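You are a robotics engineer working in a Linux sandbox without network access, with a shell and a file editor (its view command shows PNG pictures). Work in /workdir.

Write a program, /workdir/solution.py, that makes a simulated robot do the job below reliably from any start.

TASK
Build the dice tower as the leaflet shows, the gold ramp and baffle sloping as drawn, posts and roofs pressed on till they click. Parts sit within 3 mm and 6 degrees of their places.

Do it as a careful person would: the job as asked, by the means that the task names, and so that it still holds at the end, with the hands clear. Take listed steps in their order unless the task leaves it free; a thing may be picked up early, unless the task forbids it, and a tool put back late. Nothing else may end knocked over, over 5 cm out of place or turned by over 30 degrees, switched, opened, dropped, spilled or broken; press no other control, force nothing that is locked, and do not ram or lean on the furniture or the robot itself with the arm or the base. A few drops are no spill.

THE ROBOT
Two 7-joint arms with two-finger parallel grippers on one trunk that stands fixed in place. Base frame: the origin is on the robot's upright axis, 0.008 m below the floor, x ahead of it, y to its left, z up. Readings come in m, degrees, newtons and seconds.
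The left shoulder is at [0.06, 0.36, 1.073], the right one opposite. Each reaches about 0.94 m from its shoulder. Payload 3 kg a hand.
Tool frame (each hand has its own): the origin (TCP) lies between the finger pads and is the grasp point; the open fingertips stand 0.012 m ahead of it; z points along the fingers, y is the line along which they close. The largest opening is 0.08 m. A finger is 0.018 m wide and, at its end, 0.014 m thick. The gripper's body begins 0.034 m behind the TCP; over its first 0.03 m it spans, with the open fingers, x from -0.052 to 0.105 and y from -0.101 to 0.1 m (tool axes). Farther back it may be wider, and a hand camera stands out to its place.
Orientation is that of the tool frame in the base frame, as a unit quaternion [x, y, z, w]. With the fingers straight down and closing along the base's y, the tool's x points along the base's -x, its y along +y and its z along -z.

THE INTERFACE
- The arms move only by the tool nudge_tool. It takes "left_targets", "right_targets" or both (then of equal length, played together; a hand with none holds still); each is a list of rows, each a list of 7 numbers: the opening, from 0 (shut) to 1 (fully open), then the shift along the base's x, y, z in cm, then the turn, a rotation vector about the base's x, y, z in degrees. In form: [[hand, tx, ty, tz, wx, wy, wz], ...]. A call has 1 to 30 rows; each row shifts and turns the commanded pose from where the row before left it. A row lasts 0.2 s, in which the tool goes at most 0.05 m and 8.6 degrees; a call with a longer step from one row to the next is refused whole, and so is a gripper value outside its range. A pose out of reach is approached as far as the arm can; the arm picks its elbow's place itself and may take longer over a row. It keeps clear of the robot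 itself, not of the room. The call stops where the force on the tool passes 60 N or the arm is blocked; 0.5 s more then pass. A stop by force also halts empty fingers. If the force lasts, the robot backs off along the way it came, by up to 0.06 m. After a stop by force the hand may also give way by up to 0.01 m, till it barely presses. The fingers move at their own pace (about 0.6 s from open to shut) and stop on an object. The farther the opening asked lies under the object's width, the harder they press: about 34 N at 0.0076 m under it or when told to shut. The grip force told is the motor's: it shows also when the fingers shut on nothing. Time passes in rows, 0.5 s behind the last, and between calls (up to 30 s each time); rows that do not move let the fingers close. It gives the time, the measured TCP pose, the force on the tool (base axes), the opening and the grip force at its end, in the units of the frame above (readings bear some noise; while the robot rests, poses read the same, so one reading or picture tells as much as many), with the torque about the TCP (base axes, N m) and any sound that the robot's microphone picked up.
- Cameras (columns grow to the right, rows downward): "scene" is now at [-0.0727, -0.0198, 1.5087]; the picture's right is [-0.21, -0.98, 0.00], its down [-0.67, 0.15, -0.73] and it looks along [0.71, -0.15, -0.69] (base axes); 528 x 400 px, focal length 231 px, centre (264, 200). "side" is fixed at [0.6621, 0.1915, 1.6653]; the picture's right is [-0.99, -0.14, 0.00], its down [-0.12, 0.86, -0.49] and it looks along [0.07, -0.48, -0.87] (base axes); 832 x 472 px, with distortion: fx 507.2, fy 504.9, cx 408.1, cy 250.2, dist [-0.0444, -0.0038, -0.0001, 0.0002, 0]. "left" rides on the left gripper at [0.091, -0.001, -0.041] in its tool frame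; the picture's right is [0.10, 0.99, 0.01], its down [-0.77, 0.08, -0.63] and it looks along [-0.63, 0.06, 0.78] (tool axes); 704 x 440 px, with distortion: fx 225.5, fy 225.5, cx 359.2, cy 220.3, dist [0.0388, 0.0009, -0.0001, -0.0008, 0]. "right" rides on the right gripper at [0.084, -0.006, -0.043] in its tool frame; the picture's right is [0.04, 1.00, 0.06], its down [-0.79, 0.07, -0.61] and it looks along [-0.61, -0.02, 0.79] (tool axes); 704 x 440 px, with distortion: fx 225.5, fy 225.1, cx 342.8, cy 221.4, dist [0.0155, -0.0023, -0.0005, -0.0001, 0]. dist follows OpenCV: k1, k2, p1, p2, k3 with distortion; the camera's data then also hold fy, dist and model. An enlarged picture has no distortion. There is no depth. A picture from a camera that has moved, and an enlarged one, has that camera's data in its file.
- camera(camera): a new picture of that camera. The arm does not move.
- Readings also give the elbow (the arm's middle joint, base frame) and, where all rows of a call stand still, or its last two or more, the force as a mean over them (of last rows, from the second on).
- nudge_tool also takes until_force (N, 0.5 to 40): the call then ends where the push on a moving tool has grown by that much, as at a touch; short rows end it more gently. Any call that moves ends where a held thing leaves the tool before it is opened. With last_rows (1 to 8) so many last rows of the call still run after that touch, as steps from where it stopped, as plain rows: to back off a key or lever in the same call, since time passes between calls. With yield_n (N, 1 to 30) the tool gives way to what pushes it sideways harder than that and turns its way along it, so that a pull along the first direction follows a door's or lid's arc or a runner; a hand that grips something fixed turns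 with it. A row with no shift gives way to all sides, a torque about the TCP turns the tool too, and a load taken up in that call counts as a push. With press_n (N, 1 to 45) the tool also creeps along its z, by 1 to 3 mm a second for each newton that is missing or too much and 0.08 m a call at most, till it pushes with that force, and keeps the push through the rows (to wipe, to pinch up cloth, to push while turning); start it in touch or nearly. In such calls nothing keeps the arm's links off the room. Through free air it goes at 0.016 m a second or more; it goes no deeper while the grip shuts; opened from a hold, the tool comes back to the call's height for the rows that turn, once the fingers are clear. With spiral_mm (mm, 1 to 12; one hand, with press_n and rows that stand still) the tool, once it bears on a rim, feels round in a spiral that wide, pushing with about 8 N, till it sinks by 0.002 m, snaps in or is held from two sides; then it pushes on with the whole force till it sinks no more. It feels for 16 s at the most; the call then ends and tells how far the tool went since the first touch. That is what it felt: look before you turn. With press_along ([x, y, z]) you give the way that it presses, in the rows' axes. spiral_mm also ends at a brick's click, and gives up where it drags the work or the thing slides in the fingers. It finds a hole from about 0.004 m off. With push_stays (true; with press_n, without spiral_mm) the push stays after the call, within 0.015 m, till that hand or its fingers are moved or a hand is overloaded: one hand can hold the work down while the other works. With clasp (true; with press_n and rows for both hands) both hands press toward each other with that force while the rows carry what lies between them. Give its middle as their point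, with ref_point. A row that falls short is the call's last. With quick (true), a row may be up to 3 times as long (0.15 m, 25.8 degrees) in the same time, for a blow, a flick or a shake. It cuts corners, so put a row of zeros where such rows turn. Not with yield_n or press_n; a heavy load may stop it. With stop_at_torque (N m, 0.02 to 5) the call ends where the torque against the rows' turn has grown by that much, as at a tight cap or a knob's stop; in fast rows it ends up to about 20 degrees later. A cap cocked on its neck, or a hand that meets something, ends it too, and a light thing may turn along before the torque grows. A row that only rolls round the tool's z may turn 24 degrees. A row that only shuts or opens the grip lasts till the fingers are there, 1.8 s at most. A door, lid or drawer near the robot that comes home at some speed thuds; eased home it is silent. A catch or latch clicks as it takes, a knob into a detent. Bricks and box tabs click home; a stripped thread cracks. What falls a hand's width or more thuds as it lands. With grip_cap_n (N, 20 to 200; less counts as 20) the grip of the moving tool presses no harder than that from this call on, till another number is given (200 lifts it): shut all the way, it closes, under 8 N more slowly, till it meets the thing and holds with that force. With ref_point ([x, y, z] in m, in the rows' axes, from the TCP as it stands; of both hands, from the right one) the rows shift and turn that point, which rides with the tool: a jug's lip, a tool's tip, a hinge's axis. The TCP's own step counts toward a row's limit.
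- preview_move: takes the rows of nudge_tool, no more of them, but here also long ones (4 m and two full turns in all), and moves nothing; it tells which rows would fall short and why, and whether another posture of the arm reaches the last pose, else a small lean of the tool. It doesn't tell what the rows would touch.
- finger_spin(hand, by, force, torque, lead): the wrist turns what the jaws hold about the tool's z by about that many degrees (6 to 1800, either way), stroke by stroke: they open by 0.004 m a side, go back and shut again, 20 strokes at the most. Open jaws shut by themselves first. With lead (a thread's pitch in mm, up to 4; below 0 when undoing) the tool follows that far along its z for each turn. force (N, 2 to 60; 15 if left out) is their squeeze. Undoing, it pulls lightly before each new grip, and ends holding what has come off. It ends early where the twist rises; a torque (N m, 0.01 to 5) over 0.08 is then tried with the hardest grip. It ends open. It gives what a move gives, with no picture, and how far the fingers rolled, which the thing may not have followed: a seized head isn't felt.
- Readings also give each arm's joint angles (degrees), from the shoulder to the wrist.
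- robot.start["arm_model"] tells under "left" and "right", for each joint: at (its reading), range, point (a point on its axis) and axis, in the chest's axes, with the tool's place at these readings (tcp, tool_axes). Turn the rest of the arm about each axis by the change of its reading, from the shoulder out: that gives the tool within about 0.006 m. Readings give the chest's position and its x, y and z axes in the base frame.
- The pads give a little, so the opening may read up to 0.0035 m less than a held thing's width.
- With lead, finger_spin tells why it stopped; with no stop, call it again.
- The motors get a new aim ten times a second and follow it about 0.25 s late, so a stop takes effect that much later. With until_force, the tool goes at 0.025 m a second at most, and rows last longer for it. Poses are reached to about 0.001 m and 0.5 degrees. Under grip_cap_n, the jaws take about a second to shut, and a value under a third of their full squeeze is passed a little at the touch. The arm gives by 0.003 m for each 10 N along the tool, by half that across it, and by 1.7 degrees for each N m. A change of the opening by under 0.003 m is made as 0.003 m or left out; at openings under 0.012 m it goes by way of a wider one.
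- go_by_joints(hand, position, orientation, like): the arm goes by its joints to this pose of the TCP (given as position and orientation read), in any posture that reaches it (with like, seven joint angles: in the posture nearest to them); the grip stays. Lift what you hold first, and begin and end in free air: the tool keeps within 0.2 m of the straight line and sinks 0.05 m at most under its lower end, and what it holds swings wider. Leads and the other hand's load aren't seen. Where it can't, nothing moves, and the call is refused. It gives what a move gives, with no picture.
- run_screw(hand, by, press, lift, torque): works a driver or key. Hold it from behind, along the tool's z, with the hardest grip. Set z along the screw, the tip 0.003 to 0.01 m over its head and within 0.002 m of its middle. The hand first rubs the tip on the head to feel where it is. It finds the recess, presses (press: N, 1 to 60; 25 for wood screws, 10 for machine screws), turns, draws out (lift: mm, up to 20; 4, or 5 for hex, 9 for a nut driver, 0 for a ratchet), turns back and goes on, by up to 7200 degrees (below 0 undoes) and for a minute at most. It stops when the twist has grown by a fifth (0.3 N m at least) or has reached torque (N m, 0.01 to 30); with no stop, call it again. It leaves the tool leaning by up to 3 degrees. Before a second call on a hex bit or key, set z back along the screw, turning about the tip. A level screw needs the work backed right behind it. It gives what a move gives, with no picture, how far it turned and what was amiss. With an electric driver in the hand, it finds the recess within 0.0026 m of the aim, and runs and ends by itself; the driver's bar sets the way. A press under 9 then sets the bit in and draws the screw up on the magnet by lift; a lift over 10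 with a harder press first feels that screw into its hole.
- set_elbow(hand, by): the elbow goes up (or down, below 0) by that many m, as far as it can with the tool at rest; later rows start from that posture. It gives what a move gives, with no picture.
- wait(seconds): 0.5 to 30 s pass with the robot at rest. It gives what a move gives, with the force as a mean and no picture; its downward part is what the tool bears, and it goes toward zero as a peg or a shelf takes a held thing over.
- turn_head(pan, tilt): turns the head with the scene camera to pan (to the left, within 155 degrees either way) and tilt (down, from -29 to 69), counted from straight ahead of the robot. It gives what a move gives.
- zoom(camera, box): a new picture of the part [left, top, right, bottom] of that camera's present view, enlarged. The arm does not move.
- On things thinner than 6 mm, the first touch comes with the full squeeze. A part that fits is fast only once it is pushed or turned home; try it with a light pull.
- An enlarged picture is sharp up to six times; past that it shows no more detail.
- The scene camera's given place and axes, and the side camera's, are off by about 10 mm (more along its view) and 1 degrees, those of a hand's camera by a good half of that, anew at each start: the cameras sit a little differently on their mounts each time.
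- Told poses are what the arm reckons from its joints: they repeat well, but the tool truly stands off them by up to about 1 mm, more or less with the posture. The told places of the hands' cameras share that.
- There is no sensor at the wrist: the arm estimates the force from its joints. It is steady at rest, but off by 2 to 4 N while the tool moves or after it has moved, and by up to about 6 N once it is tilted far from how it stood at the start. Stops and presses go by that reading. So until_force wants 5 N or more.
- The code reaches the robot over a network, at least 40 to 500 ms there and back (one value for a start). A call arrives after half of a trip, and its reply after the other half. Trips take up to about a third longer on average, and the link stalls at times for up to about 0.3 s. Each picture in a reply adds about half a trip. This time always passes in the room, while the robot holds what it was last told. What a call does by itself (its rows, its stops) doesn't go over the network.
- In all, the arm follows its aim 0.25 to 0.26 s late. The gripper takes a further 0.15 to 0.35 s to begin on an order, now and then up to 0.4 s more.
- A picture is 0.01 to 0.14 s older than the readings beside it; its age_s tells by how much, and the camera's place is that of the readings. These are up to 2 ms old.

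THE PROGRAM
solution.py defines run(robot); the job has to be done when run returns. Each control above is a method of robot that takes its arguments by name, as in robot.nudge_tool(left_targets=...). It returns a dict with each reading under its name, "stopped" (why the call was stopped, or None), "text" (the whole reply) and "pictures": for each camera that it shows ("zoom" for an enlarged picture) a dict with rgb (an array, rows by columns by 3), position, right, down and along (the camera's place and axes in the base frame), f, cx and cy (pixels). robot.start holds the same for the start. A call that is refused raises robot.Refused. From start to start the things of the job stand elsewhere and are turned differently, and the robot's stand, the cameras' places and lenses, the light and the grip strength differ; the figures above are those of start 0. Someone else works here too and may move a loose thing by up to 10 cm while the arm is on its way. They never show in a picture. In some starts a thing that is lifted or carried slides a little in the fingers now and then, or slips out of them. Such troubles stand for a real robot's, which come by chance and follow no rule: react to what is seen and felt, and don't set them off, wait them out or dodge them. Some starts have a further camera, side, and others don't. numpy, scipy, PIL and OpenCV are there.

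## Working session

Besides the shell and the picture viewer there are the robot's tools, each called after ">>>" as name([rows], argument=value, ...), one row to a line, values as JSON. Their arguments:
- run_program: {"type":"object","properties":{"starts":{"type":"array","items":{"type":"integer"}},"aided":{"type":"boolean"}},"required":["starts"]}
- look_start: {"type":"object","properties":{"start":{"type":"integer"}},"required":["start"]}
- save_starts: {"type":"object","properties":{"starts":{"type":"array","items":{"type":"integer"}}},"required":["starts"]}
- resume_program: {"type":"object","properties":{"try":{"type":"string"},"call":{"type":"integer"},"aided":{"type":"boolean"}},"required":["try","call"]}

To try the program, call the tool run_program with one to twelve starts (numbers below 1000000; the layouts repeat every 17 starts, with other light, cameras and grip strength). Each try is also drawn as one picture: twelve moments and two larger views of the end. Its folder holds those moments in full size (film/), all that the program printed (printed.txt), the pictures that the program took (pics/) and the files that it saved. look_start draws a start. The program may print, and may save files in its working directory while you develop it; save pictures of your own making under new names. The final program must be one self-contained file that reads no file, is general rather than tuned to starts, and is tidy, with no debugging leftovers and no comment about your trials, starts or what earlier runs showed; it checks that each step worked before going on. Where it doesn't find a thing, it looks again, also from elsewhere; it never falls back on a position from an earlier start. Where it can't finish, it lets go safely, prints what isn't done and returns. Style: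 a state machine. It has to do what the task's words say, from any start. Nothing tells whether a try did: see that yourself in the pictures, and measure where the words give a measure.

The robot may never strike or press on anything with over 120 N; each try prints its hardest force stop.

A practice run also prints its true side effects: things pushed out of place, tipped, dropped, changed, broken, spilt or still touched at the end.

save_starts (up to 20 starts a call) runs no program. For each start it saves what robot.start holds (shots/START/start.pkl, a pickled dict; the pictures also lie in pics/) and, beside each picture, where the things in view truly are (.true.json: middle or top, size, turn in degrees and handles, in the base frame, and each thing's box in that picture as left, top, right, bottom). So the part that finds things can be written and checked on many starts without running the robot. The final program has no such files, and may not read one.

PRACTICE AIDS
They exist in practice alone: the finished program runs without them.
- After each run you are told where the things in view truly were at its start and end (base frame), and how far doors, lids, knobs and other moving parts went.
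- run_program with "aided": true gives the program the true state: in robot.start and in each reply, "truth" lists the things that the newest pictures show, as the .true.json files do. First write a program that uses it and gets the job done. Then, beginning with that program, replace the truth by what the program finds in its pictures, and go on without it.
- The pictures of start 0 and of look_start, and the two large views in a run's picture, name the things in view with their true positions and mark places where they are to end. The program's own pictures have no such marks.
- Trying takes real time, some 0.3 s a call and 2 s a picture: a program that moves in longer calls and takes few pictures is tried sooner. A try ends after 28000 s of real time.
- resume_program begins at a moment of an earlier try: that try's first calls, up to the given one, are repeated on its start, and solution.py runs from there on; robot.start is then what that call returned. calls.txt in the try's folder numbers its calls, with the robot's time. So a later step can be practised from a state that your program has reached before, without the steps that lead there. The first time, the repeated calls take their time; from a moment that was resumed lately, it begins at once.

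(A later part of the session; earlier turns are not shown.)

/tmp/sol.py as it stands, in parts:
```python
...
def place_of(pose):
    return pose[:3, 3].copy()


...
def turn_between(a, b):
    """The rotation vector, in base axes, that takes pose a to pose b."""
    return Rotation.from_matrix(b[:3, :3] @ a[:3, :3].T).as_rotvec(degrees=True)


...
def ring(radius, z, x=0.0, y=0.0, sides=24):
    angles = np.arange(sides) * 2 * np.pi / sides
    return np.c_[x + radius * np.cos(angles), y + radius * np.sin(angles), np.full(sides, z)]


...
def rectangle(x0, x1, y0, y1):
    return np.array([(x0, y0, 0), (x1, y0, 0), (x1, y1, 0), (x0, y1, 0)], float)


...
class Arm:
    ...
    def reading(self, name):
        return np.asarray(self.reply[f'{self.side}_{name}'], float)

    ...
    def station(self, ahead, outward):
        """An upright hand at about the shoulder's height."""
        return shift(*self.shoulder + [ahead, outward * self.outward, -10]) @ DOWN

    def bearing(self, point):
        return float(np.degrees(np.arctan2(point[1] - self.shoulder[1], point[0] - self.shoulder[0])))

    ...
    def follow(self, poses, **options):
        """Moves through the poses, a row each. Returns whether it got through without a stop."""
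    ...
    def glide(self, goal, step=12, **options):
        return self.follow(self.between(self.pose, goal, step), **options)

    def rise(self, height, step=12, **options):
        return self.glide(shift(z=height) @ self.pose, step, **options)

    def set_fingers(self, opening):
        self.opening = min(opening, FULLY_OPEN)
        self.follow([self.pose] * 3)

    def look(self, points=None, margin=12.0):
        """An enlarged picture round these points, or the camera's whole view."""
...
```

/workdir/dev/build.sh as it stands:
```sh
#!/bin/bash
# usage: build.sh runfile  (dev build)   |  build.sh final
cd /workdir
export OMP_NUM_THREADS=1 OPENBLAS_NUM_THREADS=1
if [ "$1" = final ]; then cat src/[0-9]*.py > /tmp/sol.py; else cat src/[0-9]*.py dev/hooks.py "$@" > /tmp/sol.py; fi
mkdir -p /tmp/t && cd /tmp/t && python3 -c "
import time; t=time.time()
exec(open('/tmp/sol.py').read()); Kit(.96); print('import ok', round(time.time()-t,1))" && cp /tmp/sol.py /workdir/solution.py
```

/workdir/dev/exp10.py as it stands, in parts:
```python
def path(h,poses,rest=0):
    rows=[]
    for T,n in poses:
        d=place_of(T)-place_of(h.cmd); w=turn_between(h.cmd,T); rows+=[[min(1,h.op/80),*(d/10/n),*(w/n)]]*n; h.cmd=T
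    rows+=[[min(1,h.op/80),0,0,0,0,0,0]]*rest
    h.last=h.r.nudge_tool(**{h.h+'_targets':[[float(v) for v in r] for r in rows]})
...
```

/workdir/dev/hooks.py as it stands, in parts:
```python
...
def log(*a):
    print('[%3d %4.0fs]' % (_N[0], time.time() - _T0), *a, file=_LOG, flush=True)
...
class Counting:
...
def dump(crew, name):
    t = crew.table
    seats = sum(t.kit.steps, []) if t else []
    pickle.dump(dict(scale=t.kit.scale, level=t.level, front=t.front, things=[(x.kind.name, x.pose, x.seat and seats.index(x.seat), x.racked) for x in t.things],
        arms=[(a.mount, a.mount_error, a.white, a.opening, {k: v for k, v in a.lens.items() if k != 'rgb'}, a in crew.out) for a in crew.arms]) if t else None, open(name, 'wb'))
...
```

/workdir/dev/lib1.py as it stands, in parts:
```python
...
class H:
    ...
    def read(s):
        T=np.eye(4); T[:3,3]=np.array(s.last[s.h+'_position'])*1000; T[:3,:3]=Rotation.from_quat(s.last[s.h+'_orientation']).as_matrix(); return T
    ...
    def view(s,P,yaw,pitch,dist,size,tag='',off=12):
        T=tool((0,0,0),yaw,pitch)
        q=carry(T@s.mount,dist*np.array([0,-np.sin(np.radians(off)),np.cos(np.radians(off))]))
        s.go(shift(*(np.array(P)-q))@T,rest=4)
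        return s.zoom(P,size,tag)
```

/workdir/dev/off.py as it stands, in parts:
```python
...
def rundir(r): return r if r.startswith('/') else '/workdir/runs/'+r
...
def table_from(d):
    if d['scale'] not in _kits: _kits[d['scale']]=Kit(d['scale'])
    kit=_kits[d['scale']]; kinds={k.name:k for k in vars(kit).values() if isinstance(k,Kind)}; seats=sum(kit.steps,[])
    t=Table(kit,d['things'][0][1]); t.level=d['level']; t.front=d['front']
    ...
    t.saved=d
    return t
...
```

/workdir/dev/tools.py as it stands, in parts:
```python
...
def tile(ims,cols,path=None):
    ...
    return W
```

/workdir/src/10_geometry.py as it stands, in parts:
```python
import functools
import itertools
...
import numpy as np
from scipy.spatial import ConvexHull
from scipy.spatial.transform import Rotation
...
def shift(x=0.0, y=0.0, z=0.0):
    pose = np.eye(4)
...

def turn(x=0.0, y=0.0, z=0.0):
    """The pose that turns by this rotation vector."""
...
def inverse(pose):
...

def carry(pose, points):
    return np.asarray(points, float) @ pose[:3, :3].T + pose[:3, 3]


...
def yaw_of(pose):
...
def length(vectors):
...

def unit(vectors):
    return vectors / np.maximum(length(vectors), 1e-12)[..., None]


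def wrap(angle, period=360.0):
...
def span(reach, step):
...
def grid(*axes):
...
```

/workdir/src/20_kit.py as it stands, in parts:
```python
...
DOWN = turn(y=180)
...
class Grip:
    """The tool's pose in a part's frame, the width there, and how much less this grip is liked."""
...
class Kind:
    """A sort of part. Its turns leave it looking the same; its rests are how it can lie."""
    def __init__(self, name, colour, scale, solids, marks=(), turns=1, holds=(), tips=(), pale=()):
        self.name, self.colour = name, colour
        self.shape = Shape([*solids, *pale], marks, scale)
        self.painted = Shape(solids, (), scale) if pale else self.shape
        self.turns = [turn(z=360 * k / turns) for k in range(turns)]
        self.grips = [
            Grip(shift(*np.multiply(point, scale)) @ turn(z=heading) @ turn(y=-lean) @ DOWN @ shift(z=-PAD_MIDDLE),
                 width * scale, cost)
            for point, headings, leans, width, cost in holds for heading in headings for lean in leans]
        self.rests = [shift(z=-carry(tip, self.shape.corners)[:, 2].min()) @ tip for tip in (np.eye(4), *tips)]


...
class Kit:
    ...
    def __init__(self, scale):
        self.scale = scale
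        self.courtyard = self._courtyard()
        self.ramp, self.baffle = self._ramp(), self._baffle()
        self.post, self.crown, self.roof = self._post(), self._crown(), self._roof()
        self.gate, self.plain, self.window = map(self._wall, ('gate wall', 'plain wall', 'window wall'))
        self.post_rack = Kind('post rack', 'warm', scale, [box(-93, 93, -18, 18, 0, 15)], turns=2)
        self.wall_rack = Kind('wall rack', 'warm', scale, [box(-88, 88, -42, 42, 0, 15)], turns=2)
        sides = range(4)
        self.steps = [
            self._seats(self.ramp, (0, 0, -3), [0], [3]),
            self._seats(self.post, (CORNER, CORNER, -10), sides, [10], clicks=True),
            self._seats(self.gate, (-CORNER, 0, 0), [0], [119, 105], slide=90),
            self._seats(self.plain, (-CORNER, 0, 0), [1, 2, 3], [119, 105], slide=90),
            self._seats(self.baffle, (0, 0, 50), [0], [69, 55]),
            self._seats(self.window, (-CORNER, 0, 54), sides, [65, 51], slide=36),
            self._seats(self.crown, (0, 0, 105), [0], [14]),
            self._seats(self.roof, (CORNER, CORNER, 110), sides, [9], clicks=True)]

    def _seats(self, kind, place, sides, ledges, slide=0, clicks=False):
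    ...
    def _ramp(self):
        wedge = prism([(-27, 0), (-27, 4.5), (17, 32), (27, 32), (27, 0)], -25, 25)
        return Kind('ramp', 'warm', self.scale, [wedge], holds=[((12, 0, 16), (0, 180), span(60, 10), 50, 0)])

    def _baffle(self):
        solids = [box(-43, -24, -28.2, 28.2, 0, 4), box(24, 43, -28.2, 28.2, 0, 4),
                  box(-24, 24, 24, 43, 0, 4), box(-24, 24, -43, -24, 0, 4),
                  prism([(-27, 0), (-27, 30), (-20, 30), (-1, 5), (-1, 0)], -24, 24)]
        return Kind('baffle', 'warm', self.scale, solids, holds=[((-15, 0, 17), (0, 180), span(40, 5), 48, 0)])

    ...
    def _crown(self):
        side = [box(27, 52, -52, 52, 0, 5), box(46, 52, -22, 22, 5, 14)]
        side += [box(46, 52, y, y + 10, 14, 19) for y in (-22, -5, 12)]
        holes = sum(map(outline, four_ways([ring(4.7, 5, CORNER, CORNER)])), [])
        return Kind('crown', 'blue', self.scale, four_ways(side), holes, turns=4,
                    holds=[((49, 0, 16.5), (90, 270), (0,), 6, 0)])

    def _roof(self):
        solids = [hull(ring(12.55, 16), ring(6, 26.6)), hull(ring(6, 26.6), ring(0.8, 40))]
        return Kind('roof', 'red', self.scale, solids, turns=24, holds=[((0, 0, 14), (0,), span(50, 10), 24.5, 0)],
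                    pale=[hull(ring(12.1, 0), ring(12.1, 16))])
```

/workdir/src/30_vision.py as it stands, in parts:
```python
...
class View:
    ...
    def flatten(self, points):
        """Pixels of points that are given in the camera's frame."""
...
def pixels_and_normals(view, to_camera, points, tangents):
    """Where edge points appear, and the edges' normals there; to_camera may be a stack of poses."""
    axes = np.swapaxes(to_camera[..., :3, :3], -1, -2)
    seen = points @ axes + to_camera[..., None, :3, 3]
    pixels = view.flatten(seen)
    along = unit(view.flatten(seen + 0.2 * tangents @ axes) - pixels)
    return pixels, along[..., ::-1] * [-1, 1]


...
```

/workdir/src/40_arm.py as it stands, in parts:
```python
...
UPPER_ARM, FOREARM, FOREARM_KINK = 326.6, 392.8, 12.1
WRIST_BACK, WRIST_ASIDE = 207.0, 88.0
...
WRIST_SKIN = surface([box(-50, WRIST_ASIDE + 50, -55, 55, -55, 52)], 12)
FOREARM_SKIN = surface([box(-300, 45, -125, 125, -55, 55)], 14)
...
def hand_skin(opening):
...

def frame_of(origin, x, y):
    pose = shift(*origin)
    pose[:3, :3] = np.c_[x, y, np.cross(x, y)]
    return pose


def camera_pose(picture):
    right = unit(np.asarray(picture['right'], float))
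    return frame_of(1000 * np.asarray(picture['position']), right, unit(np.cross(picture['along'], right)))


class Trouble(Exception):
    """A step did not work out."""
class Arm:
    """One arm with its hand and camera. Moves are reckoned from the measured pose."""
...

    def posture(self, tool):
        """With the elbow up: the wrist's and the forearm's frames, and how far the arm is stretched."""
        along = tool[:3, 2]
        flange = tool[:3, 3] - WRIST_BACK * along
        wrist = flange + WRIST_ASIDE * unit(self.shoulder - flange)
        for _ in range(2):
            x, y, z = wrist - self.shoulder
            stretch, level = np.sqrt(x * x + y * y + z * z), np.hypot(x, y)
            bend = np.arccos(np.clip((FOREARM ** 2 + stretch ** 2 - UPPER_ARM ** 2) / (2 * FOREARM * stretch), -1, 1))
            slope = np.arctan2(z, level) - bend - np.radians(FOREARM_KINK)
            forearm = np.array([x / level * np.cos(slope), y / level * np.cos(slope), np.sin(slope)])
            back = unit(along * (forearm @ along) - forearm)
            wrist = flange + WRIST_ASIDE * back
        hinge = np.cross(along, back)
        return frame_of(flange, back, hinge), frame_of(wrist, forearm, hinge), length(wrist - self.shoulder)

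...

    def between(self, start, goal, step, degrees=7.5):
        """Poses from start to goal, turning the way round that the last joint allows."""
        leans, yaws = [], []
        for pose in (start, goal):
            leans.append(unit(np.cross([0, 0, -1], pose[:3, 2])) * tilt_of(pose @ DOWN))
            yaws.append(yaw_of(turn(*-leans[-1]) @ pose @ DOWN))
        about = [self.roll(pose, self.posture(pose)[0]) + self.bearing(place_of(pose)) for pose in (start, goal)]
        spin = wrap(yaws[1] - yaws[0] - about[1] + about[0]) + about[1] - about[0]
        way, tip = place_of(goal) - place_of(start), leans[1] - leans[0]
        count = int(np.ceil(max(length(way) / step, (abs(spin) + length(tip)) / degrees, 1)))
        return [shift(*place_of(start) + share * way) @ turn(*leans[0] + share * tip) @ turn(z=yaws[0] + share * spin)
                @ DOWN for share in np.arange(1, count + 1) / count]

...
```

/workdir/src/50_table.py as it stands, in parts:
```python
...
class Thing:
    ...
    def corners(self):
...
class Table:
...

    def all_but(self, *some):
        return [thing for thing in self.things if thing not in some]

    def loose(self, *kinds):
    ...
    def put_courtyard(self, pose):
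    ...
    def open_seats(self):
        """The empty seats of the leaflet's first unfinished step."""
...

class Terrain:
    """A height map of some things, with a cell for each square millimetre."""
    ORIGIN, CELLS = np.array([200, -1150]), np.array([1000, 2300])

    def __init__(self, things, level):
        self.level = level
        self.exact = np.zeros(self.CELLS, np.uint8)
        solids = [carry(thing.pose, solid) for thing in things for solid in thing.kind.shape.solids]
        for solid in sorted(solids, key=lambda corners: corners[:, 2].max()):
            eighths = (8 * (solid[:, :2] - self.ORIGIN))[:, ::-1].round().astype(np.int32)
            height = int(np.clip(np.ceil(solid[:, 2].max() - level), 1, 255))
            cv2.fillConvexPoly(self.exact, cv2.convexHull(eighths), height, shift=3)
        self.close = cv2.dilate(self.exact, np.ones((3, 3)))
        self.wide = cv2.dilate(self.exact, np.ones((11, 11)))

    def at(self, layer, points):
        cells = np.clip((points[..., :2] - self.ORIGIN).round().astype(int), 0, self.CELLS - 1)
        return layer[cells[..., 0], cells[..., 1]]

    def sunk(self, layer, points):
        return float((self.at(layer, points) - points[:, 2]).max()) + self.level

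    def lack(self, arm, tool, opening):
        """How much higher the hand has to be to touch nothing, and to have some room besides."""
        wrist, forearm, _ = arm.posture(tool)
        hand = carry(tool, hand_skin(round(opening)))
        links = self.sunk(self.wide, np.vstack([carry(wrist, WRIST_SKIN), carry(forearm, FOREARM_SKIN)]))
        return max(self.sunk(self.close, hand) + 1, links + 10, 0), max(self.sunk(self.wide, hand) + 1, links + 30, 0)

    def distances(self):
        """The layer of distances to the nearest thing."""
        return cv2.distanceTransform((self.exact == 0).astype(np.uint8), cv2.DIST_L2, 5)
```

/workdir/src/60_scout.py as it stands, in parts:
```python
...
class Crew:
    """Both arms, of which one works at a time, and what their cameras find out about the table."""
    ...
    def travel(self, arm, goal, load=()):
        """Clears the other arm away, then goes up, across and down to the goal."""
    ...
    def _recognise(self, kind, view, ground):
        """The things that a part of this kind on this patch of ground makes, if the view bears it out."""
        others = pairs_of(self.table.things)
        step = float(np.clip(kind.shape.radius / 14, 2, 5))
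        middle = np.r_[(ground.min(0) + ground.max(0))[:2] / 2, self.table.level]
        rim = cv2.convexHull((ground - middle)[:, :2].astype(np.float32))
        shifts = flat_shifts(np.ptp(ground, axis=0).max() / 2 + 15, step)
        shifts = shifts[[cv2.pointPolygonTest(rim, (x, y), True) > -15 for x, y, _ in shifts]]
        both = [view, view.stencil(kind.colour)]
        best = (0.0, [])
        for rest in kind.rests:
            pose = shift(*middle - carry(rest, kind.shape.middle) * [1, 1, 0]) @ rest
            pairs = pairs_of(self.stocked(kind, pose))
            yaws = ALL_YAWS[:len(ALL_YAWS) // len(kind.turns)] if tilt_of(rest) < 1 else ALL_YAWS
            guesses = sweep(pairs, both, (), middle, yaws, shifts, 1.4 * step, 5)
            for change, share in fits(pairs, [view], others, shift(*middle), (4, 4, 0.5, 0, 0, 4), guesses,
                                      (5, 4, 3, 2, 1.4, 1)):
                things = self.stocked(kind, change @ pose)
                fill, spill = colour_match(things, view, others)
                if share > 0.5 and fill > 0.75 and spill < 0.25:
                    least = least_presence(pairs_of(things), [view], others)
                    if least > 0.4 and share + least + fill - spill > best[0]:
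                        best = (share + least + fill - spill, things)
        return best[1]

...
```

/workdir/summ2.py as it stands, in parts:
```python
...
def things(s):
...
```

```bash
cd /workdir && python3 - <<'EOF'
p='src/60_scout.py'; s=open(p).read()
s=s.replace("if share > 0.5 and fill > 0.75 and spill < 0.25:","if share > 0.5 and fill > 0.8 and (spill < 0.25 or len(things) > 1):")
open(p,'w').write(s)

p='src/10_geometry.py'; s=open(p).read()
s=s.replace('''def carry(pose, points):
    return np.asarray(points, float) @ pose[:3, :3].T + pose[:3, 3]
''','''def frame_of(origin, x, y):
    pose = np.zeros(np.shape(origin)[:-1] + (4, 4))
    pose[..., :3, :] = np.stack([x, y, np.cross(x, y), origin], -1)
    pose[..., 3, 3] = 1
    return pose


def carry(pose, points):
    """The points as a pose carries them, or as each of a stack of poses does."""
    offset = pose[:3, 3] if pose.ndim == 2 else pose[..., None, :3, 3]
    return np.asarray(points, float) @ np.swapaxes(pose[..., :3, :3], -1, -2) + offset
''')
s=s.replace('''def unit(vectors):''','''def dot(a, b):
    return (a * b).sum(-1)


def unit(vectors):''')
s=s.replace("from scipy.spatial import ConvexHull","from scipy import ndimage\nfrom scipy.spatial import ConvexHull")
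open(p,'w').write(s)

p='src/40_arm.py'; s=open(p).read()
s=s.replace(s[s.index('def frame_of('):s.index('def camera_pose(')],'')
s=s.replace(s[s.index('    def posture('):s.index('    def between(')],'''    def posture(self, tools):
        """With the elbow up: the wrist's and the forearm's frames, and how far the arm is stretched."""
        along = tools[..., :3, 2]
        flange = tools[..., :3, 3] - WRIST_BACK * along
        wrist = flange + WRIST_ASIDE * unit(self.shoulder - flange)
        for _ in range(2):
            out = wrist - self.shoulder
            stretch = length(out)
            bend = np.arccos(np.clip((FOREARM ** 2 + stretch ** 2 - UPPER_ARM ** 2) / (2 * FOREARM * stretch), -1, 1))
            slope = (np.arcsin(out[..., 2] / stretch) - bend - np.radians(FOREARM_KINK))[..., None]
            forearm = unit(out * [1, 1, 0]) * np.cos(slope) + [0, 0, 1] * np.sin(slope)
            back = unit(along * dot(forearm, along)[..., None] - forearm)
            wrist = flange + WRIST_ASIDE * back
        hinge = np.cross(along, back)
        return frame_of(flange, back, hinge), frame_of(wrist, forearm, hinge), length(wrist - self.shoulder)

    def roll(self, tools, wrist):
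        """The last joint's angle from the middle of its range."""
        back, aside = (dot(wrist[..., :3, k], tools[..., :3, 0]) for k in (0, 1))
        return wrap(45 * self.outward - np.degrees(np.arctan2(aside, back)))

    def strain(self, tools):
        """How awkward poses are for the arm; infinite where they are out of reach."""
        wrist, forearm, stretch = self.posture(tools)
        roll = self.roll(tools, wrist)
        lean = np.degrees(np.arccos(np.clip(-tools[..., 2, 2], -1, 1)))
        possible = ((300 < stretch) & (stretch < 708) & (abs(roll) < 148) & (lean < 62)
                    & (dot(forearm[..., :3, 0], tools[..., :3, 2]) < 0.95))
        effort = (np.maximum(stretch - 660, 0) / 40) ** 2 + (roll / 150) ** 4 + (lean / 20) ** 2
        return np.where(possible, effort, np.inf)

''')
open(p,'w').write(s)

p='src/30_vision.py'; s=open(p).read()
s=s.replace('''    axes = np.swapaxes(to_camera[..., :3, :3], -1, -2)
    seen = points @ axes + to_camera[..., None, :3, 3]
    pixels = view.flatten(seen)
    along = unit(view.flatten(seen + 0.2 * tangents @ axes) - pixels)
''','''    pixels = view.flatten(carry(to_camera, points))
    along = unit(view.flatten(carry(to_camera, points + 0.2 * tangents)) - pixels)
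''')
open(p,'w').write(s)

p='src/20_kit.py'; s=open(p).read()
s=s.replace('''        self.rests = [''','''        self.tools = np.array([[twist @ grip.pose for twist in self.turns] for grip in self.grips])
        self.rests = [''')
s=s.replace("self._seats(self.baffle, (0, 0, 50), [0], [69, 55])","self._seats(self.baffle, (0, 0, 50), [0], [69, 55], slide=8)")
s=s.replace("        return Kind('baffle', 'warm', self.scale, solids, holds=[((-15, 0, 17), (0, 180), span(40, 5), 48, 0)])",
"        holds = [((-13, 0, z), (0, 180), span(40, 5), 48, cost) for z, cost in ((17, 0), (23, 1))]\n        return Kind('baffle', 'warm', self.scale, solids, holds=holds)")
s=s.replace("holds=[((49, 0, 16.5), (90, 270), (0,), 6, 0)]","holds=[((49, 0, 17), (90, 270), span(20, 10), 6, 0)]")
s=s.replace("(0,), span(50, 10), 24.5, 0)","(0,), span(45, 15), 24.5, 0)")
s=s.replace("        return Kind('ramp', 'warm', self.scale, [wedge], holds=[((12, 0, 16), (0, 180), span(60, 10), 50, 0)])",
"        holds = [((x, 0, z), (0, 180), span(50, 5), 50, cost) for x, z, cost in ((12, 16, 0), (0, 15, 2), (-10, 15, 6))]\n        return Kind('ramp', 'warm', self.scale, [wedge], holds=holds)")
open(p,'w').write(s)

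p='src/50_table.py'; s=open(p).read()
s=s[:s.index('class Terrain')]+'''class Terrain:
    """A height map of some things, with a cell for each square millimetre."""
    ORIGIN, CELLS = np.array([200, -1150]), np.array([1000, 2300])
    MARGINS = (1, 3, 6)

    def __init__(self, things, level):
        self.level = level
        self.heights = np.zeros(self.CELLS, np.uint8)
        solids = [carry(thing.pose, solid) for thing in things for solid in thing.kind.shape.solids]
        for solid in sorted(solids, key=lambda corners: corners[:, 2].max()):
            eighths = (8 * (solid[:, :2] - self.ORIGIN))[:, ::-1].round().astype(np.int32)
            height = int(np.clip(np.ceil(solid[:, 2].max() - level), 1, 255))
            cv2.fillConvexPoly(self.heights, cv2.convexHull(eighths), height, shift=3)
        self.widened = [cv2.dilate(self.heights, np.ones((2 * margin + 1,) * 2)) for margin in self.MARGINS]

    def cells(self, points):
        x, y = (np.clip((points[..., k] + (0.5 - self.ORIGIN[k])).astype(int), 0, self.CELLS[k] - 1) for k in (0, 1))
        return x * self.CELLS[1] + y

    def sunk(self, points):
        """For each margin, how deep the deepest of the points lies in something."""
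        cells, over = self.cells(points), points[..., 2] - self.level
        return np.stack([(layer.take(cells) - over).max(-1) for layer in self.widened], -1)

    def rises(self, arm, tools, opening):
        """For each margin, how much higher the hand has to be to keep it."""
        wrist, forearm, _ = arm.posture(tools)
        hand = self.sunk(carry(tools, hand_skin(round(opening)))) + [1, 1.5, 2]
        links = np.maximum(self.sunk(carry(wrist, WRIST_SKIN)), self.sunk(carry(forearm, FOREARM_SKIN)))
        return np.maximum(hand, links[..., -1:] + [5, 15, 30]).clip(0)

    def distances(self):
        """The layer of distances to the nearest thing."""
        return cv2.distanceTransform((self.heights == 0).astype(np.uint8), cv2.DIST_L2, 5)
'''
s=s.replace('''    def all_but(self''','''    def copy(self):
        twin = copy.copy(self)
        twin.things = [copy.copy(thing) for thing in self.things]
        twin.courtyard = twin.things[0]
        return twin

    def all_but(self''')
open(p,'w').write(s)
p='src/10_geometry.py'; s=open(p).read()
s=s.replace("import functools","import copy\nimport functools"); open(p,'w').write(s)
EOF
cat > src/70_planner.py <<'EOF'


# ---------------------------------------------------------------- planning

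CRAMPED = np.array([np.inf, 8, 2, 0])
RELAY, BLOCKED = 12.0, 500.0


@dataclass
class Move:
    """A thing's way to a goal, which for a seat lies in the courtyard's frame. No arm means no direct way."""
    cost: float
    thing: Thing
    seat: Seat = None
    arm: Arm = None
    grip: Grip = None
    goal: np.ndarray = None


def cost_of(moves):
    return sum(move.cost for move in moves)


class Planner:
    """Chooses arms, grips and seats for the things on a table."""

    def __init__(self, arms, table):
        self.arms, self.table = arms, table

    def terrain(self, without=(), extra=()):
        return Terrain(self.table.all_but(*without) + list(extra), self.table.level)

    def holds(self, kind, pose, terrain, slide=0.0):
        """What it costs to hold a part in this pose, for each arm, grip and turn of the part."""
        tools = pose @ kind.tools
        lifted = shift(z=self.table.ceiling - carry(pose, kind.shape.corners)[:, 2].min()) @ tools
        level_jaws = abs(tools[..., 2, 1]) < 0.2
        openings = np.array([[grip.opening] for grip in kind.grips])
        costs = np.array([np.where(level_jaws & (arm.strain(lifted) < np.inf), arm.strain(tools), np.inf)
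                          for arm in self.arms])
        for (arm, row), opening in itertools.product(zip(self.arms, costs), np.unique(openings)):
            chosen = (row < np.inf) & (openings == opening)
            rises = terrain.rises(arm, tools[chosen], opening)
            row[chosen] += CRAMPED[(rises <= slide).sum(1)] + (rises * (rises <= slide)).max(1) / 40
        return costs

    def join(self, thing, taking, pose, leaving, seat=None):
        """The cheapest move with one grip for both taking a thing and leaving it in this pose."""
        kind = thing.kind
        totals = taking.min(2) + leaving.min(2) + [grip.cost for grip in kind.grips]
        a, g = np.unravel_index(totals.argmin(), totals.shape)
        by_relay = RELAY + taking.min() + leaving.min() if kind.rests else np.inf
        if totals[a, g] > min(by_relay if seat else np.inf, BLOCKED):
            return Move(min(by_relay if seat else np.inf, BLOCKED), thing, seat)
        first, last = kind.turns[taking[a, g].argmin()], kind.turns[leaving[a, g].argmin()]
        grip = Grip(first @ kind.grips[g].pose, kind.grips[g].width, 0)
        return Move(totals[a, g], thing, seat, self.arms[a], grip, pose @ last @ inverse(first))

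    def seated(self, seat):
        return Thing(seat.kind, self.table.courtyard.pose @ seat.pose, seat)

    def step(self):
        """Moves for the leaflet's current step: the handiest part first, and the seats in the best order."""
        seats = self.table.open_seats()
        kind = seats[0].kind
        order, taking = [], {}
        for _ in seats:
            rising = [self.seated(seat) for seat in seats if order]
            left = [thing for thing in self.table.loose(kind) if thing not in order]
            for thing in left:
                taking[thing] = self.holds(kind, thing.pose, self.terrain(order + [thing], rising))
            order.append(min(left, key=lambda thing: taking[thing].min()))

        @functools.cache
        def finish(filled):
            if len(filled) == len(seats):
                return []
            thing = order[len(filled)]
            terrain = self.terrain(order[:len(filled) + 1], map(self.seated, filled))
            moves = [self.join(thing, taking[thing], seat.pose,
                               self.holds(kind, self.seated(seat).pose, terrain, seat.slide), seat)
                     for seat in seats if seat not in filled]
            return min(([move] + finish(filled | {move.seat}) for move in moves), key=cost_of)

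        return finish(frozenset())

    def rehearse(self, site):
        """All the moves that are left, if the courtyard stood at this site."""
        table, moves = self.table.copy(), []
        table.put_courtyard(site)
        while table.open_seats():
            for move in Planner(self.arms, table).step():
                move.thing.seat = move.seat
                moves.append(move)
            table.put_courtyard(site)
        return moves

    def spots(self, kind, terrain, most=14):
        """Roomy places on the table within easy reach, well apart from each other."""
        table = self.table
        across = carry(inverse(table.front), np.vstack([thing.corners for thing in table.things]))[:, 1]
        radius = length(kind.shape.corners[:, :2]).max()
        points = carry(table.front, grid(np.arange(radius + 20, 300, 10), np.arange(across.min(), across.max(), 10), [0]))
        room = terrain.distances().take(terrain.cells(points)) - radius
        reaches = np.array([length((points - arm.shoulder)[:, :2]) for arm in self.arms])
        merit = np.minimum(room, 70) + 20 * (reaches < 740).sum(0)
        chosen = []
        for k in np.argsort(-merit):
            if room[k] > 12 and reaches[:, k].min() < 760 and all(length(points[k] - spot) > 60 for spot in chosen):
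                chosen.append(points[k])
        return chosen[:most]

    def aside(self, thing, seat, keep_free=()):
        """The move to a spot on the table from which the thing is best taken on to this seat."""
        kind = thing.kind
        terrain, later = self.terrain([thing]), self.terrain([thing], keep_free)
        taking = self.holds(kind, thing.pose, terrain)
        leaving = self.holds(kind, self.seated(seat).pose, terrain, seat.slide) if seat else None
        best = Move(BLOCKED, thing)
        for spot, yaw in itertools.product(self.spots(kind, later), range(0, 360 // len(kind.turns), 30)):
            pose = shift(*spot) @ turn(z=yaw) @ kind.rests[0]
            there = self.holds(kind, pose, terrain)
            move = self.join(thing, taking, pose, there)
            move.cost += length((spot - thing.middle)[:2]) / 300
            move.cost += self.join(thing, there, pose, leaving).cost if seat else there.min()
            best = min(best, move, key=lambda move: move.cost)
        return best
EOF
cat > dev/fix_tables.py <<'EOF'
exec(open('/workdir/dev/off.py').read())
os.chdir('/workdir'); sys.path.insert(0,'/workdir')
from summ2 import things
os.makedirs('dev/tables',exist_ok=True)
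for s,r in [(s,'013_start%d'%s) for s in (0,1,2,3,4,5,6,7,8,10,11,12)]+[(26,'012_start26')]:
    d=pickle.load(open(rundir(r)+'/table.pkl','rb'))
    if s!=26:
        W=[t for t in things(s) if 'wall' in t['name']]; assert len(W)==8,(s,len(W))
        d['things']=[x for x in d['things'] if 'wall' not in x[0]]
        W.sort(key=lambda t:t['centre'][1])
        for grp in (W[:4],W[4:]):
            c=np.mean([t['centre'] for t in grp],0)*1000; y=turn(z=grp[0]['yaw']+90)
            d['things'].append(('wall rack',shift(c[0],c[1],d['level'])@y,None,False))
            for t in grp: d['things'].append((t['name'],shift(t['centre'][0]*1000,t['centre'][1]*1000,d['level']+4*d['scale'])@y,None,True))
    if d['front'] is None:
        pr=[x for x in d['things'] if x[0]=='post rack'][0][1]; d['front']=shift(*pr[:2,3],d['level'])@turn(z=wrap(yaw_of(pr),180))@shift(-224)
    print(s,len(d['things']))
    pickle.dump(d,open('dev/tables/%d.pkl'%(s%17),'wb'))
EOF
python3 dev/fix_tables.py | tr '\n' ';'
cat >> dev/off.py <<'EOF'
class _R: start=pickle.load(open('/workdir/shots/0/start.pkl','rb'))
def fake_arms(): return [Arm(_R,'right'),Arm(_R,'left')]
def layout(n): return table_from(pickle.load(open('/workdir/dev/tables/%d.pkl'%n,'rb')))
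def say(m):
    if not m.arm: return '%s:%s'%(m.thing.kind.name[:2],'BLOCKED' if m.cost>=BLOCKED else 'relay%.0f'%m.cost)
    lean=np.degrees(np.arcsin(-m.grip.pose[2,0]))
    return '%s:%s%s%+d/%.0f'%(m.thing.kind.name[:2],m.arm.side[0].upper(),'e' if m.grip.width>55 else '',round(lean),m.cost)
EOF
cat > /tmp/a.py <<'EOF'
exec(open('/workdir/dev/off.py').read())
print(len(hand_skin(20)),len(WRIST_SKIN),len(FOREARM_SKIN))
arms=fake_arms()
for n in map(int,sys.argv[1:]):
    t=layout(n); t0=time.time(); mv=Planner(arms,t).rehearse(t.courtyard.pose)
    print(n,'%.0f'%cost_of(mv),' '.join(map(say,mv)),'%.1fs'%(time.time()-t0),flush=True)
EOF
(python3 /tmp/a.py 0 1 2 3 4 5 > /tmp/o1 & python3 /tmp/a.py 6 7 8 9 10 11 12 > /tmp/o2; wait); cat /tmp/o1 /tmp/o2
```

```text
0 23;1 23;2 23;3 23;4 23;5 23;6 23;7 23;8 23;10 23;11 23;12 23;26 23;6449 798 1546
0 536 ra:BLOCKED po:R+0/0 po:R+0/0 po:R+5/1 po:R+5/1 ga:R+0/0 pl:R+0/0 pl:R+0/0 pl:Re-15/6 ba:R-5/3 wi:R+0/0 wi:R+0/0 wi:R+0/0 wi:Re+10/3 cr:R+0/0 ro:R+0/0 ro:R+0/0 ro:R-15/1 ro:relay21 2.0s
1 1579 ra:BLOCKED po:R+20/3 po:R+5/0 po:L+10/2 po:BLOCKED ga:Le+15/6 pl:Re-30/9 pl:R+10/3 pl:R+20/5 ba:BLOCKED wi:L+20/3 wi:R+10/2 wi:Le+15/4 wi:Re+25/6 cr:R+10/1 ro:L-30/10 ro:R+0/1 ro:R+15/1 ro:R-30/23 1.7s
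2 1081 ra:relay22 po:L+0/0 po:L+10/1 po:R+35/8 po:L+20/3 ga:Re+10/4 pl:L+0/1 pl:L+20/4 pl:relay19 ba:BLOCKED wi:L-10/1 wi:L+20/3 wi:R+20/3 wi:Re+15/3 cr:R+20/3 ro:R-15/2 ro:L+15/1 ro:R+15/2 ro:BLOCKED 1.7s
3 1094 ra:relay31 po:R+15/2 po:R+5/0 po:R+30/6 po:R+20/3 ga:Re-30/9 pl:R+20/4 pl:R+0/2 pl:Re+20/7 ba:BLOCKED wi:R+10/1 wi:R-10/1 wi:Re+20/5 wi:relay17 cr:R+10/1 ro:R+15/3 ro:BLOCKED ro:R+0/0 ro:R+15/3 1.6s
4 530 ra:BLOCKED po:R+0/0 po:R+0/0 po:R+0/0 po:R+0/0 ga:R+10/2 pl:R+0/0 pl:R+0/0 pl:R+0/1 ba:R-5/4 wi:R+0/0 wi:R+0/0 wi:R+0/0 wi:R+0/0 cr:R+0/0 ro:R+0/0 ro:R+0/0 ro:R-15/1 ro:relay21 2.5s
5 55 ra:relay24 po:R+0/0 po:R+0/0 po:R+5/0 po:R+10/1 ga:R+0/0 pl:R+0/0 pl:R+0/0 pl:R+0/1 ba:relay14 wi:R+0/0 wi:R+0/0 wi:R+20/4 wi:Re-30/8 cr:R+0/0 ro:R+0/0 ro:R+0/0 ro:R+0/0 ro:R+15/2 2.2s
6449 798 1546
6 554 ra:BLOCKED po:R+0/0 po:R+0/0 po:R+10/1 po:R+20/3 ga:Re-25/8 pl:R+0/0 pl:R+0/0 pl:R+0/0 ba:relay14 wi:R+0/1 wi:R+0/0 wi:R+10/2 wi:relay16 cr:R+0/0 ro:R+0/0 ro:R+0/0 ro:R+0/0 ro:R-30/9 2.1s
7 513 ra:BLOCKED po:R+0/0 po:R+0/0 po:R+0/0 po:R+5/0 ga:R+0/0 pl:R+0/1 pl:R+0/1 pl:R+20/4 ba:R-10/3 wi:R+0/0 wi:R+0/0 wi:R+0/0 wi:R+0/0 cr:R+0/0 ro:R+0/0 ro:R-15/1 ro:R+15/1 ro:R+15/1 2.4s
8 557 ra:BLOCKED po:R+0/0 po:R+0/0 po:R+5/1 po:R-15/2 ga:R+0/0 pl:R+0/1 pl:R+0/0 pl:R+10/3 ba:relay14 wi:R+0/0 wi:R+0/0 wi:Re+20/5 wi:Le+30/8 cr:R-10/1 ro:R+0/0 ro:R+0/0 ro:R+15/2 ro:relay20 2.0s
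9 588 ra:relay13 po:R+15/2 po:R+5/0 po:R+20/3 po:R+25/4 ga:R+0/1 pl:Re+20/7 pl:Re-35/12 pl:relay15 ba:relay21 wi:R+10/2 wi:R+0/0 wi:R+10/1 wi:Re+15/4 cr:R+0/0 ro:R+0/0 ro:R+0/0 ro:R+15/3 ro:BLOCKED 1.6s
10 542 ra:BLOCKED po:R+5/0 po:R+15/2 po:L+10/1 po:L-20/3 ga:L+0/2 pl:Re+15/6 pl:R+0/1 pl:L+10/3 ba:relay15 wi:R+0/0 wi:L+10/1 wi:R+0/1 wi:Re+15/4 cr:R+0/0 ro:R+0/0 ro:R+0/0 ro:R-15/2 ro:R+15/2 2.1s
11 1052 ra:BLOCKED po:R+0/0 po:R+10/1 po:L+25/3 po:BLOCKED ga:R+0/2 pl:R+10/2 pl:Re+20/6 pl:Le+15/6 ba:relay15 wi:R+0/0 wi:R+10/1 wi:Re+10/3 wi:Le+20/5 cr:R+0/0 ro:R+0/0 ro:L+15/4 ro:R-15/2 ro:R+15/2 2.0s
12 1578 ra:BLOCKED po:R+10/1 po:R+10/1 po:R-25/5 po:R-30/6 ga:Re+10/4 pl:R+20/4 pl:Re+30/9 pl:R+20/4 ba:BLOCKED wi:R+20/2 wi:R+20/3 wi:Re+30/8 wi:relay15 cr:R+0/1 ro:R+15/1 ro:R-45/12 ro:R-15/1 ro:BLOCKED 1.3s
```

```bash
cd /workdir && cat > /tmp/a.py <<'EOF'
exec(open('/workdir/dev/off.py').read())
arms=fake_arms()
for n in range(13):
    t=layout(n); k=t.kit; P=Planner(arms,t); o=''
    empty=Terrain([],t.level)
    for x in t.loose(k.ramp)+t.loose(k.baffle)+sorted(t.loose(k.roof),key=lambda x:-x.pose[0,3])[:1]:
        a=P.holds(x.kind,x.pose,P.terrain([x])); b=P.holds(x.kind,x.pose,empty)
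        r=[length((x.middle-a_.shoulder)[:2]) for a_ in arms]; i=int(np.argmin(r))
        o+=' | %s r%.0f/%.0f rel%4.0f take %s free %s'%(x.kind.name[:2],*r,wrap(yaw_of(x.pose)-arms[i].bearing(x.middle)),a.min((1,2)).round(),b.min((1,2)).round())
    print(n,o)
EOF
python3 /tmp/a.py
cat >> dev/off.py <<'EOF'
def topmap(t,extra=(),k=0.7,label=''):
    im=np.full((int(560*k),int(1400*k),3),235,np.uint8)
    f=lambda P:np.c_[(520-P[:,1])*k,(1020-P[:,0])*k].round().astype(np.int32)
    col={'red':(200,30,30),'blue':(40,70,180),'green':(60,150,160),'warm':(220,180,80)}
    for x in t.things:
        for s in x.kind.shape.solids:
            c=(90,90,90) if 'wall' in x.kind.name and 'rack' not in x.kind.name else col[x.kind.colour]
            h=cv2.convexHull(f(carry(x.pose,s))); cv2.fillConvexPoly(im,h,c); cv2.polylines(im,[h],True,(0,0,0),1)
        if x.kind.name=='ramp': cv2.line(im,*map(tuple,f(carry(x.pose,[(17,-25,0),(17,25,0)])).tolist()),(0,0,0),2)
    for p,c in extra: cv2.polylines(im,[f(carry(p,rectangle(-146,56,-56,56)*t.kit.scale)),f(carry(p,rectangle(-56,56,-56,56)*t.kit.scale))],True,c,1)
    if t.front is not None: cv2.polylines(im,[f(carry(t.front,[(0,-900,0),(0,900,0)]))],False,(0,0,0),1)
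    for y in (360,-360):
        for r in (740,790,870): cv2.polylines(im,[f(ring(r,0,60,y,200))],True,(170,170,170),1)
    cv2.putText(im,label,(5,20),0,.7,(0,0,0),2)
    return im
EOF
python3 -c "
exec(open('/workdir/dev/off.py').read())
tile([topmap(layout(n),k=.5,label=str(n)) for n in range(13)],3,'/workdir/v/a.png')"
```

```text
0  | ra r814/821 rel -48 take [inf inf] free [1. 1.] | ba r767/715 rel   0 take [0. 0.] free [0. 0.] | ro r833/1169 rel  14 take [ 2. inf] free [ 2. inf]
1  | ra r1036/810 rel  47 take [inf  1.] free [inf  1.] | ba r874/611 rel  49 take [inf  0.] free [4. 0.] | ro r823/1010 rel  -2 take [inf inf] free [ 1. inf]
2  | ra r1061/702 rel   0 take [inf  0.] free [inf  0.] | ba r881/545 rel  53 take [inf  0.] free [inf  0.] | ro r875/951 rel -17 take [inf inf] free [inf inf]
3  | ra r876/757 rel  22 take [inf  9.] free [inf  0.] | ba r770/613 rel   8 take [0. 0.] free [0. 0.] | ro r760/1019 rel  -3 take [ 1. inf] free [ 0. inf]
4  | ra r871/965 rel  -3 take [inf inf] free [ 4. inf] | ba r777/758 rel  51 take [0. 0.] free [0. 0.] | ro r806/1146 rel   7 take [ 1. inf] free [ 1. inf]
5  | ra r948/861 rel  30 take [inf 12.] free [inf  4.] | ba r864/763 rel   5 take [inf  0.] free [inf  0.] | ro r774/1081 rel   9 take [ 1. inf] free [ 1. inf]
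6  | ra r911/827 rel  22 take [inf inf] free [inf  1.] | ba r874/689 rel  -4 take [inf  0.] free [inf  0.] | ro r818/1074 rel   4 take [ 2. inf] free [ 1. inf]
7  | ra r855/882 rel -39 take [inf inf] free [ 4. inf] | ba r703/667 rel  11 take [0. 0.] free [0. 0.] | ro r685/1046 rel  13 take [ 0. inf] free [ 0. inf]
8  | ra r1021/843 rel  55 take [inf inf] free [inf inf] | ba r835/657 rel  54 take [3. 0.] free [1. 0.] | ro r828/1065 rel   3 take [ 2. inf] free [ 2. inf]
9  | ra r1003/776 rel  15 take [inf  0.] free [inf  0.] | ba r851/641 rel -13 take [inf  0.] free [inf  0.] | ro r837/1032 rel  -3 take [ 4. inf] free [ 3. inf]
10  | ra r1103/885 rel -33 take [inf inf] free [inf inf] | ba r898/584 rel  43 take [inf  0.] free [inf  0.] | ro r806/972 rel -12 take [ 3. inf] free [ 1. inf]
11  | ra r823/1004 rel -34 take [ 2. inf] free [ 2. inf] | ba r847/602 rel  36 take [2. 0.] free [2. 0.] | ro r737/960 rel  -8 take [ 0. inf] free [ 0. inf]
12  | ra r1000/875 rel  27 take [inf  7.] free [inf  7.] | ba r872/677 rel -26 take [inf  0.] free [inf  0.] | ro r860/1076 rel   2 take [ 4. inf] free [ 4. inf]
```

View /workdir/v/a.png

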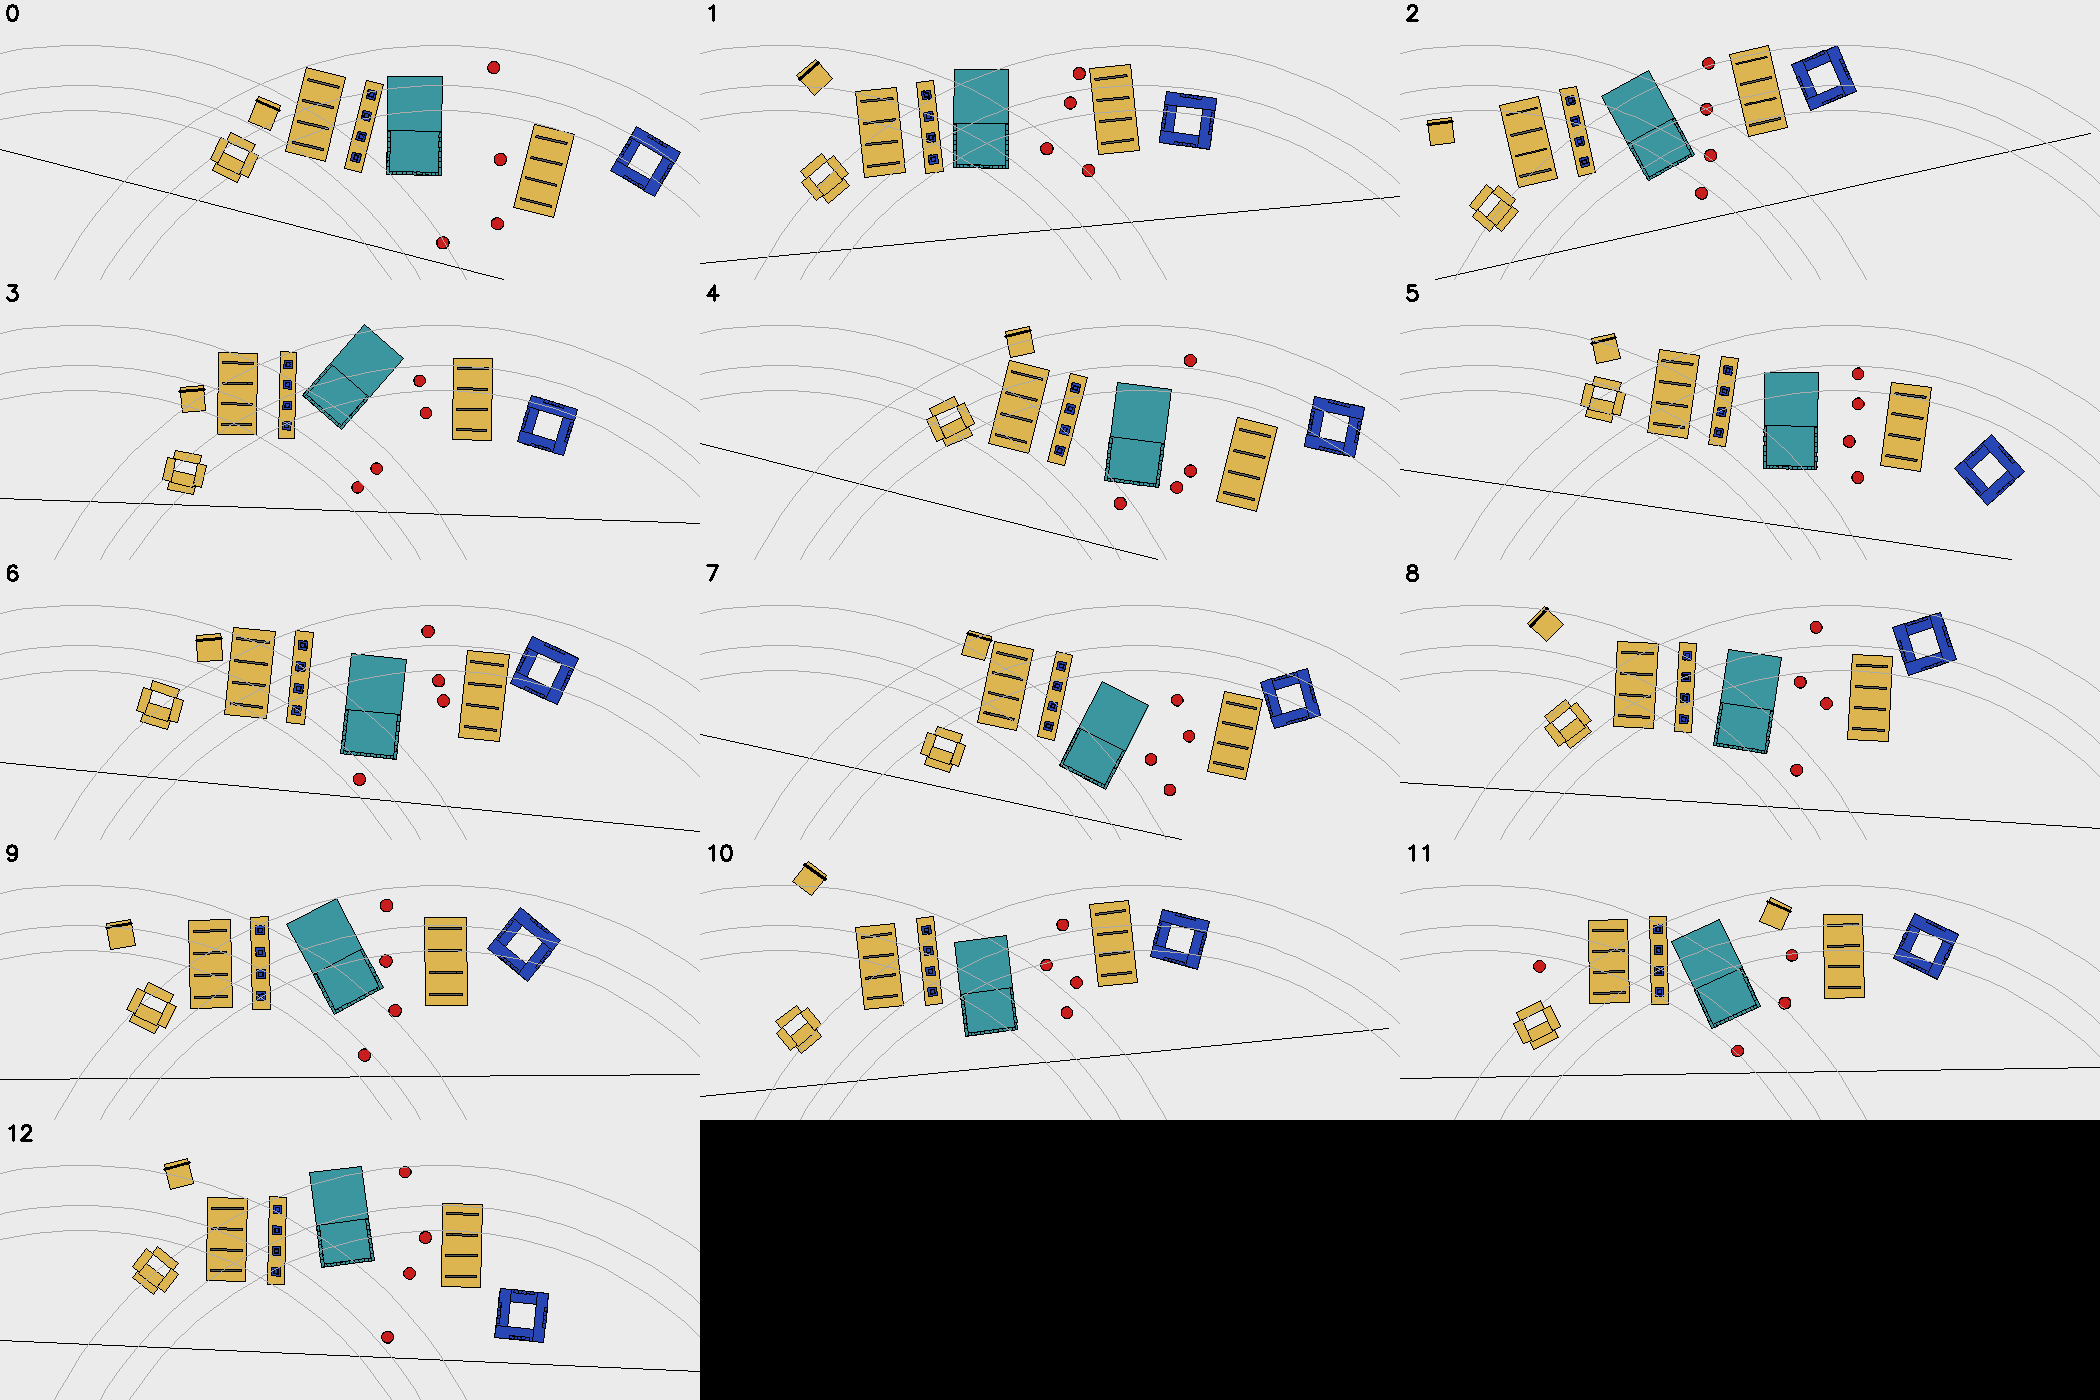

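```bash
cd /workdir && cat > dev/exp_reach.py <<'EOF'
def run(robot):
    robot = Counting(robot); crew = Crew(robot); right, arm = crew.arms
    try:
        crew.travel(arm, arm.station(600, 0))
        def pose(r, lean, off, head, z=800): return shift(60 + r, 360, z) @ turn(z=off) @ turn(y=-lean) @ turn(z=head) @ DOWN
        for lean, off, head in [(0, 0, 0), (20, 0, 0), (20, 0, 180), (35, 0, 180), (47, 0, 180), (57, 0, 180), (45, -33, 180), (40, 50, 180)]:
            rs = np.arange(700, 930, 1.0); st = np.array([arm.posture(pose(r, lean, off, head))[2] for r in rs])
            at = lambda s: pose(np.interp(s, st, rs), lean, off, head)
            arm.glide(shift(z=60) @ at(640), 40)
            for s in (690, 704, 710, 714, 717, 721, 730):
                g = at(s); t0 = arm.reply['clock']; arm.follow(arm.between(arm.pose, g, 10) + [g])
                w, f, sm = arm.posture(arm.pose)
                log(lean, off, head, 'want', s, 'r %.0f' % (g[0, 3] - 60), 'err', (place_of(arm.pose) - place_of(g)).round(1), turn_between(g, arm.pose).round(1), 'model %.1f roll %.0f par %.2f' % (sm, arm.roll(arm.pose, w), f[:3, 0] @ arm.pose[:3, 2]), arm.reading('joint angles').round(), 'dt %.1f' % (arm.reply['clock'] - t0), arm.reading('contact_force').round())
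            arm.glide(shift(z=60) @ at(640), 20)
        ramp = [t for t in robot.start['truth'] if 'ramp' in t['name']][0]
        R = shift(*np.array(ramp['centre']) * 1000) @ turn(z=ramp['yaw'] + 90)
        tip = carry(R, [21.5, 0, 15.6])
        arm.set_fingers(0)
        T = shift(*tip) @ turn(z=arm.bearing(tip)) @ turn(y=-25) @ turn(z=180) @ DOWN @ shift(4, 0, -11)
        arm.glide(shift(z=200) @ arm.pose, 40); arm.glide(shift(z=200) @ T, 40); arm.glide(shift(z=15) @ T, 15); arm.look(tip, 60)
        arm.rise(-20, 2, until_force=8); log('touch', place_of(arm.pose) - place_of(T), arm.reading('contact_force'))
        way = carry(turn(z=-22), [-50, 15, 0])
        arm.follow([arm.pose] * 5 + arm.between(arm.pose, shift(*way) @ arm.pose, 4), press_n=9, press_along=[0, 0, -1])
        log('dragged', way, place_of(arm.pose) - place_of(T), arm.reading('contact_force'))
        arm.rise(40); arm.look(tip, 90)
        log([t for t in _SAVE['truth'] if 'ramp' in t['name']], ramp)
    except Exception as e:
        log(traceback.format_exc()); print(repr(e))
    pickle.dump(_SAVE['views'], open('views.pkl', 'wb'))
EOF
dev/build.sh dev/exp_reach.py
```

```text
import ok 1.4
```

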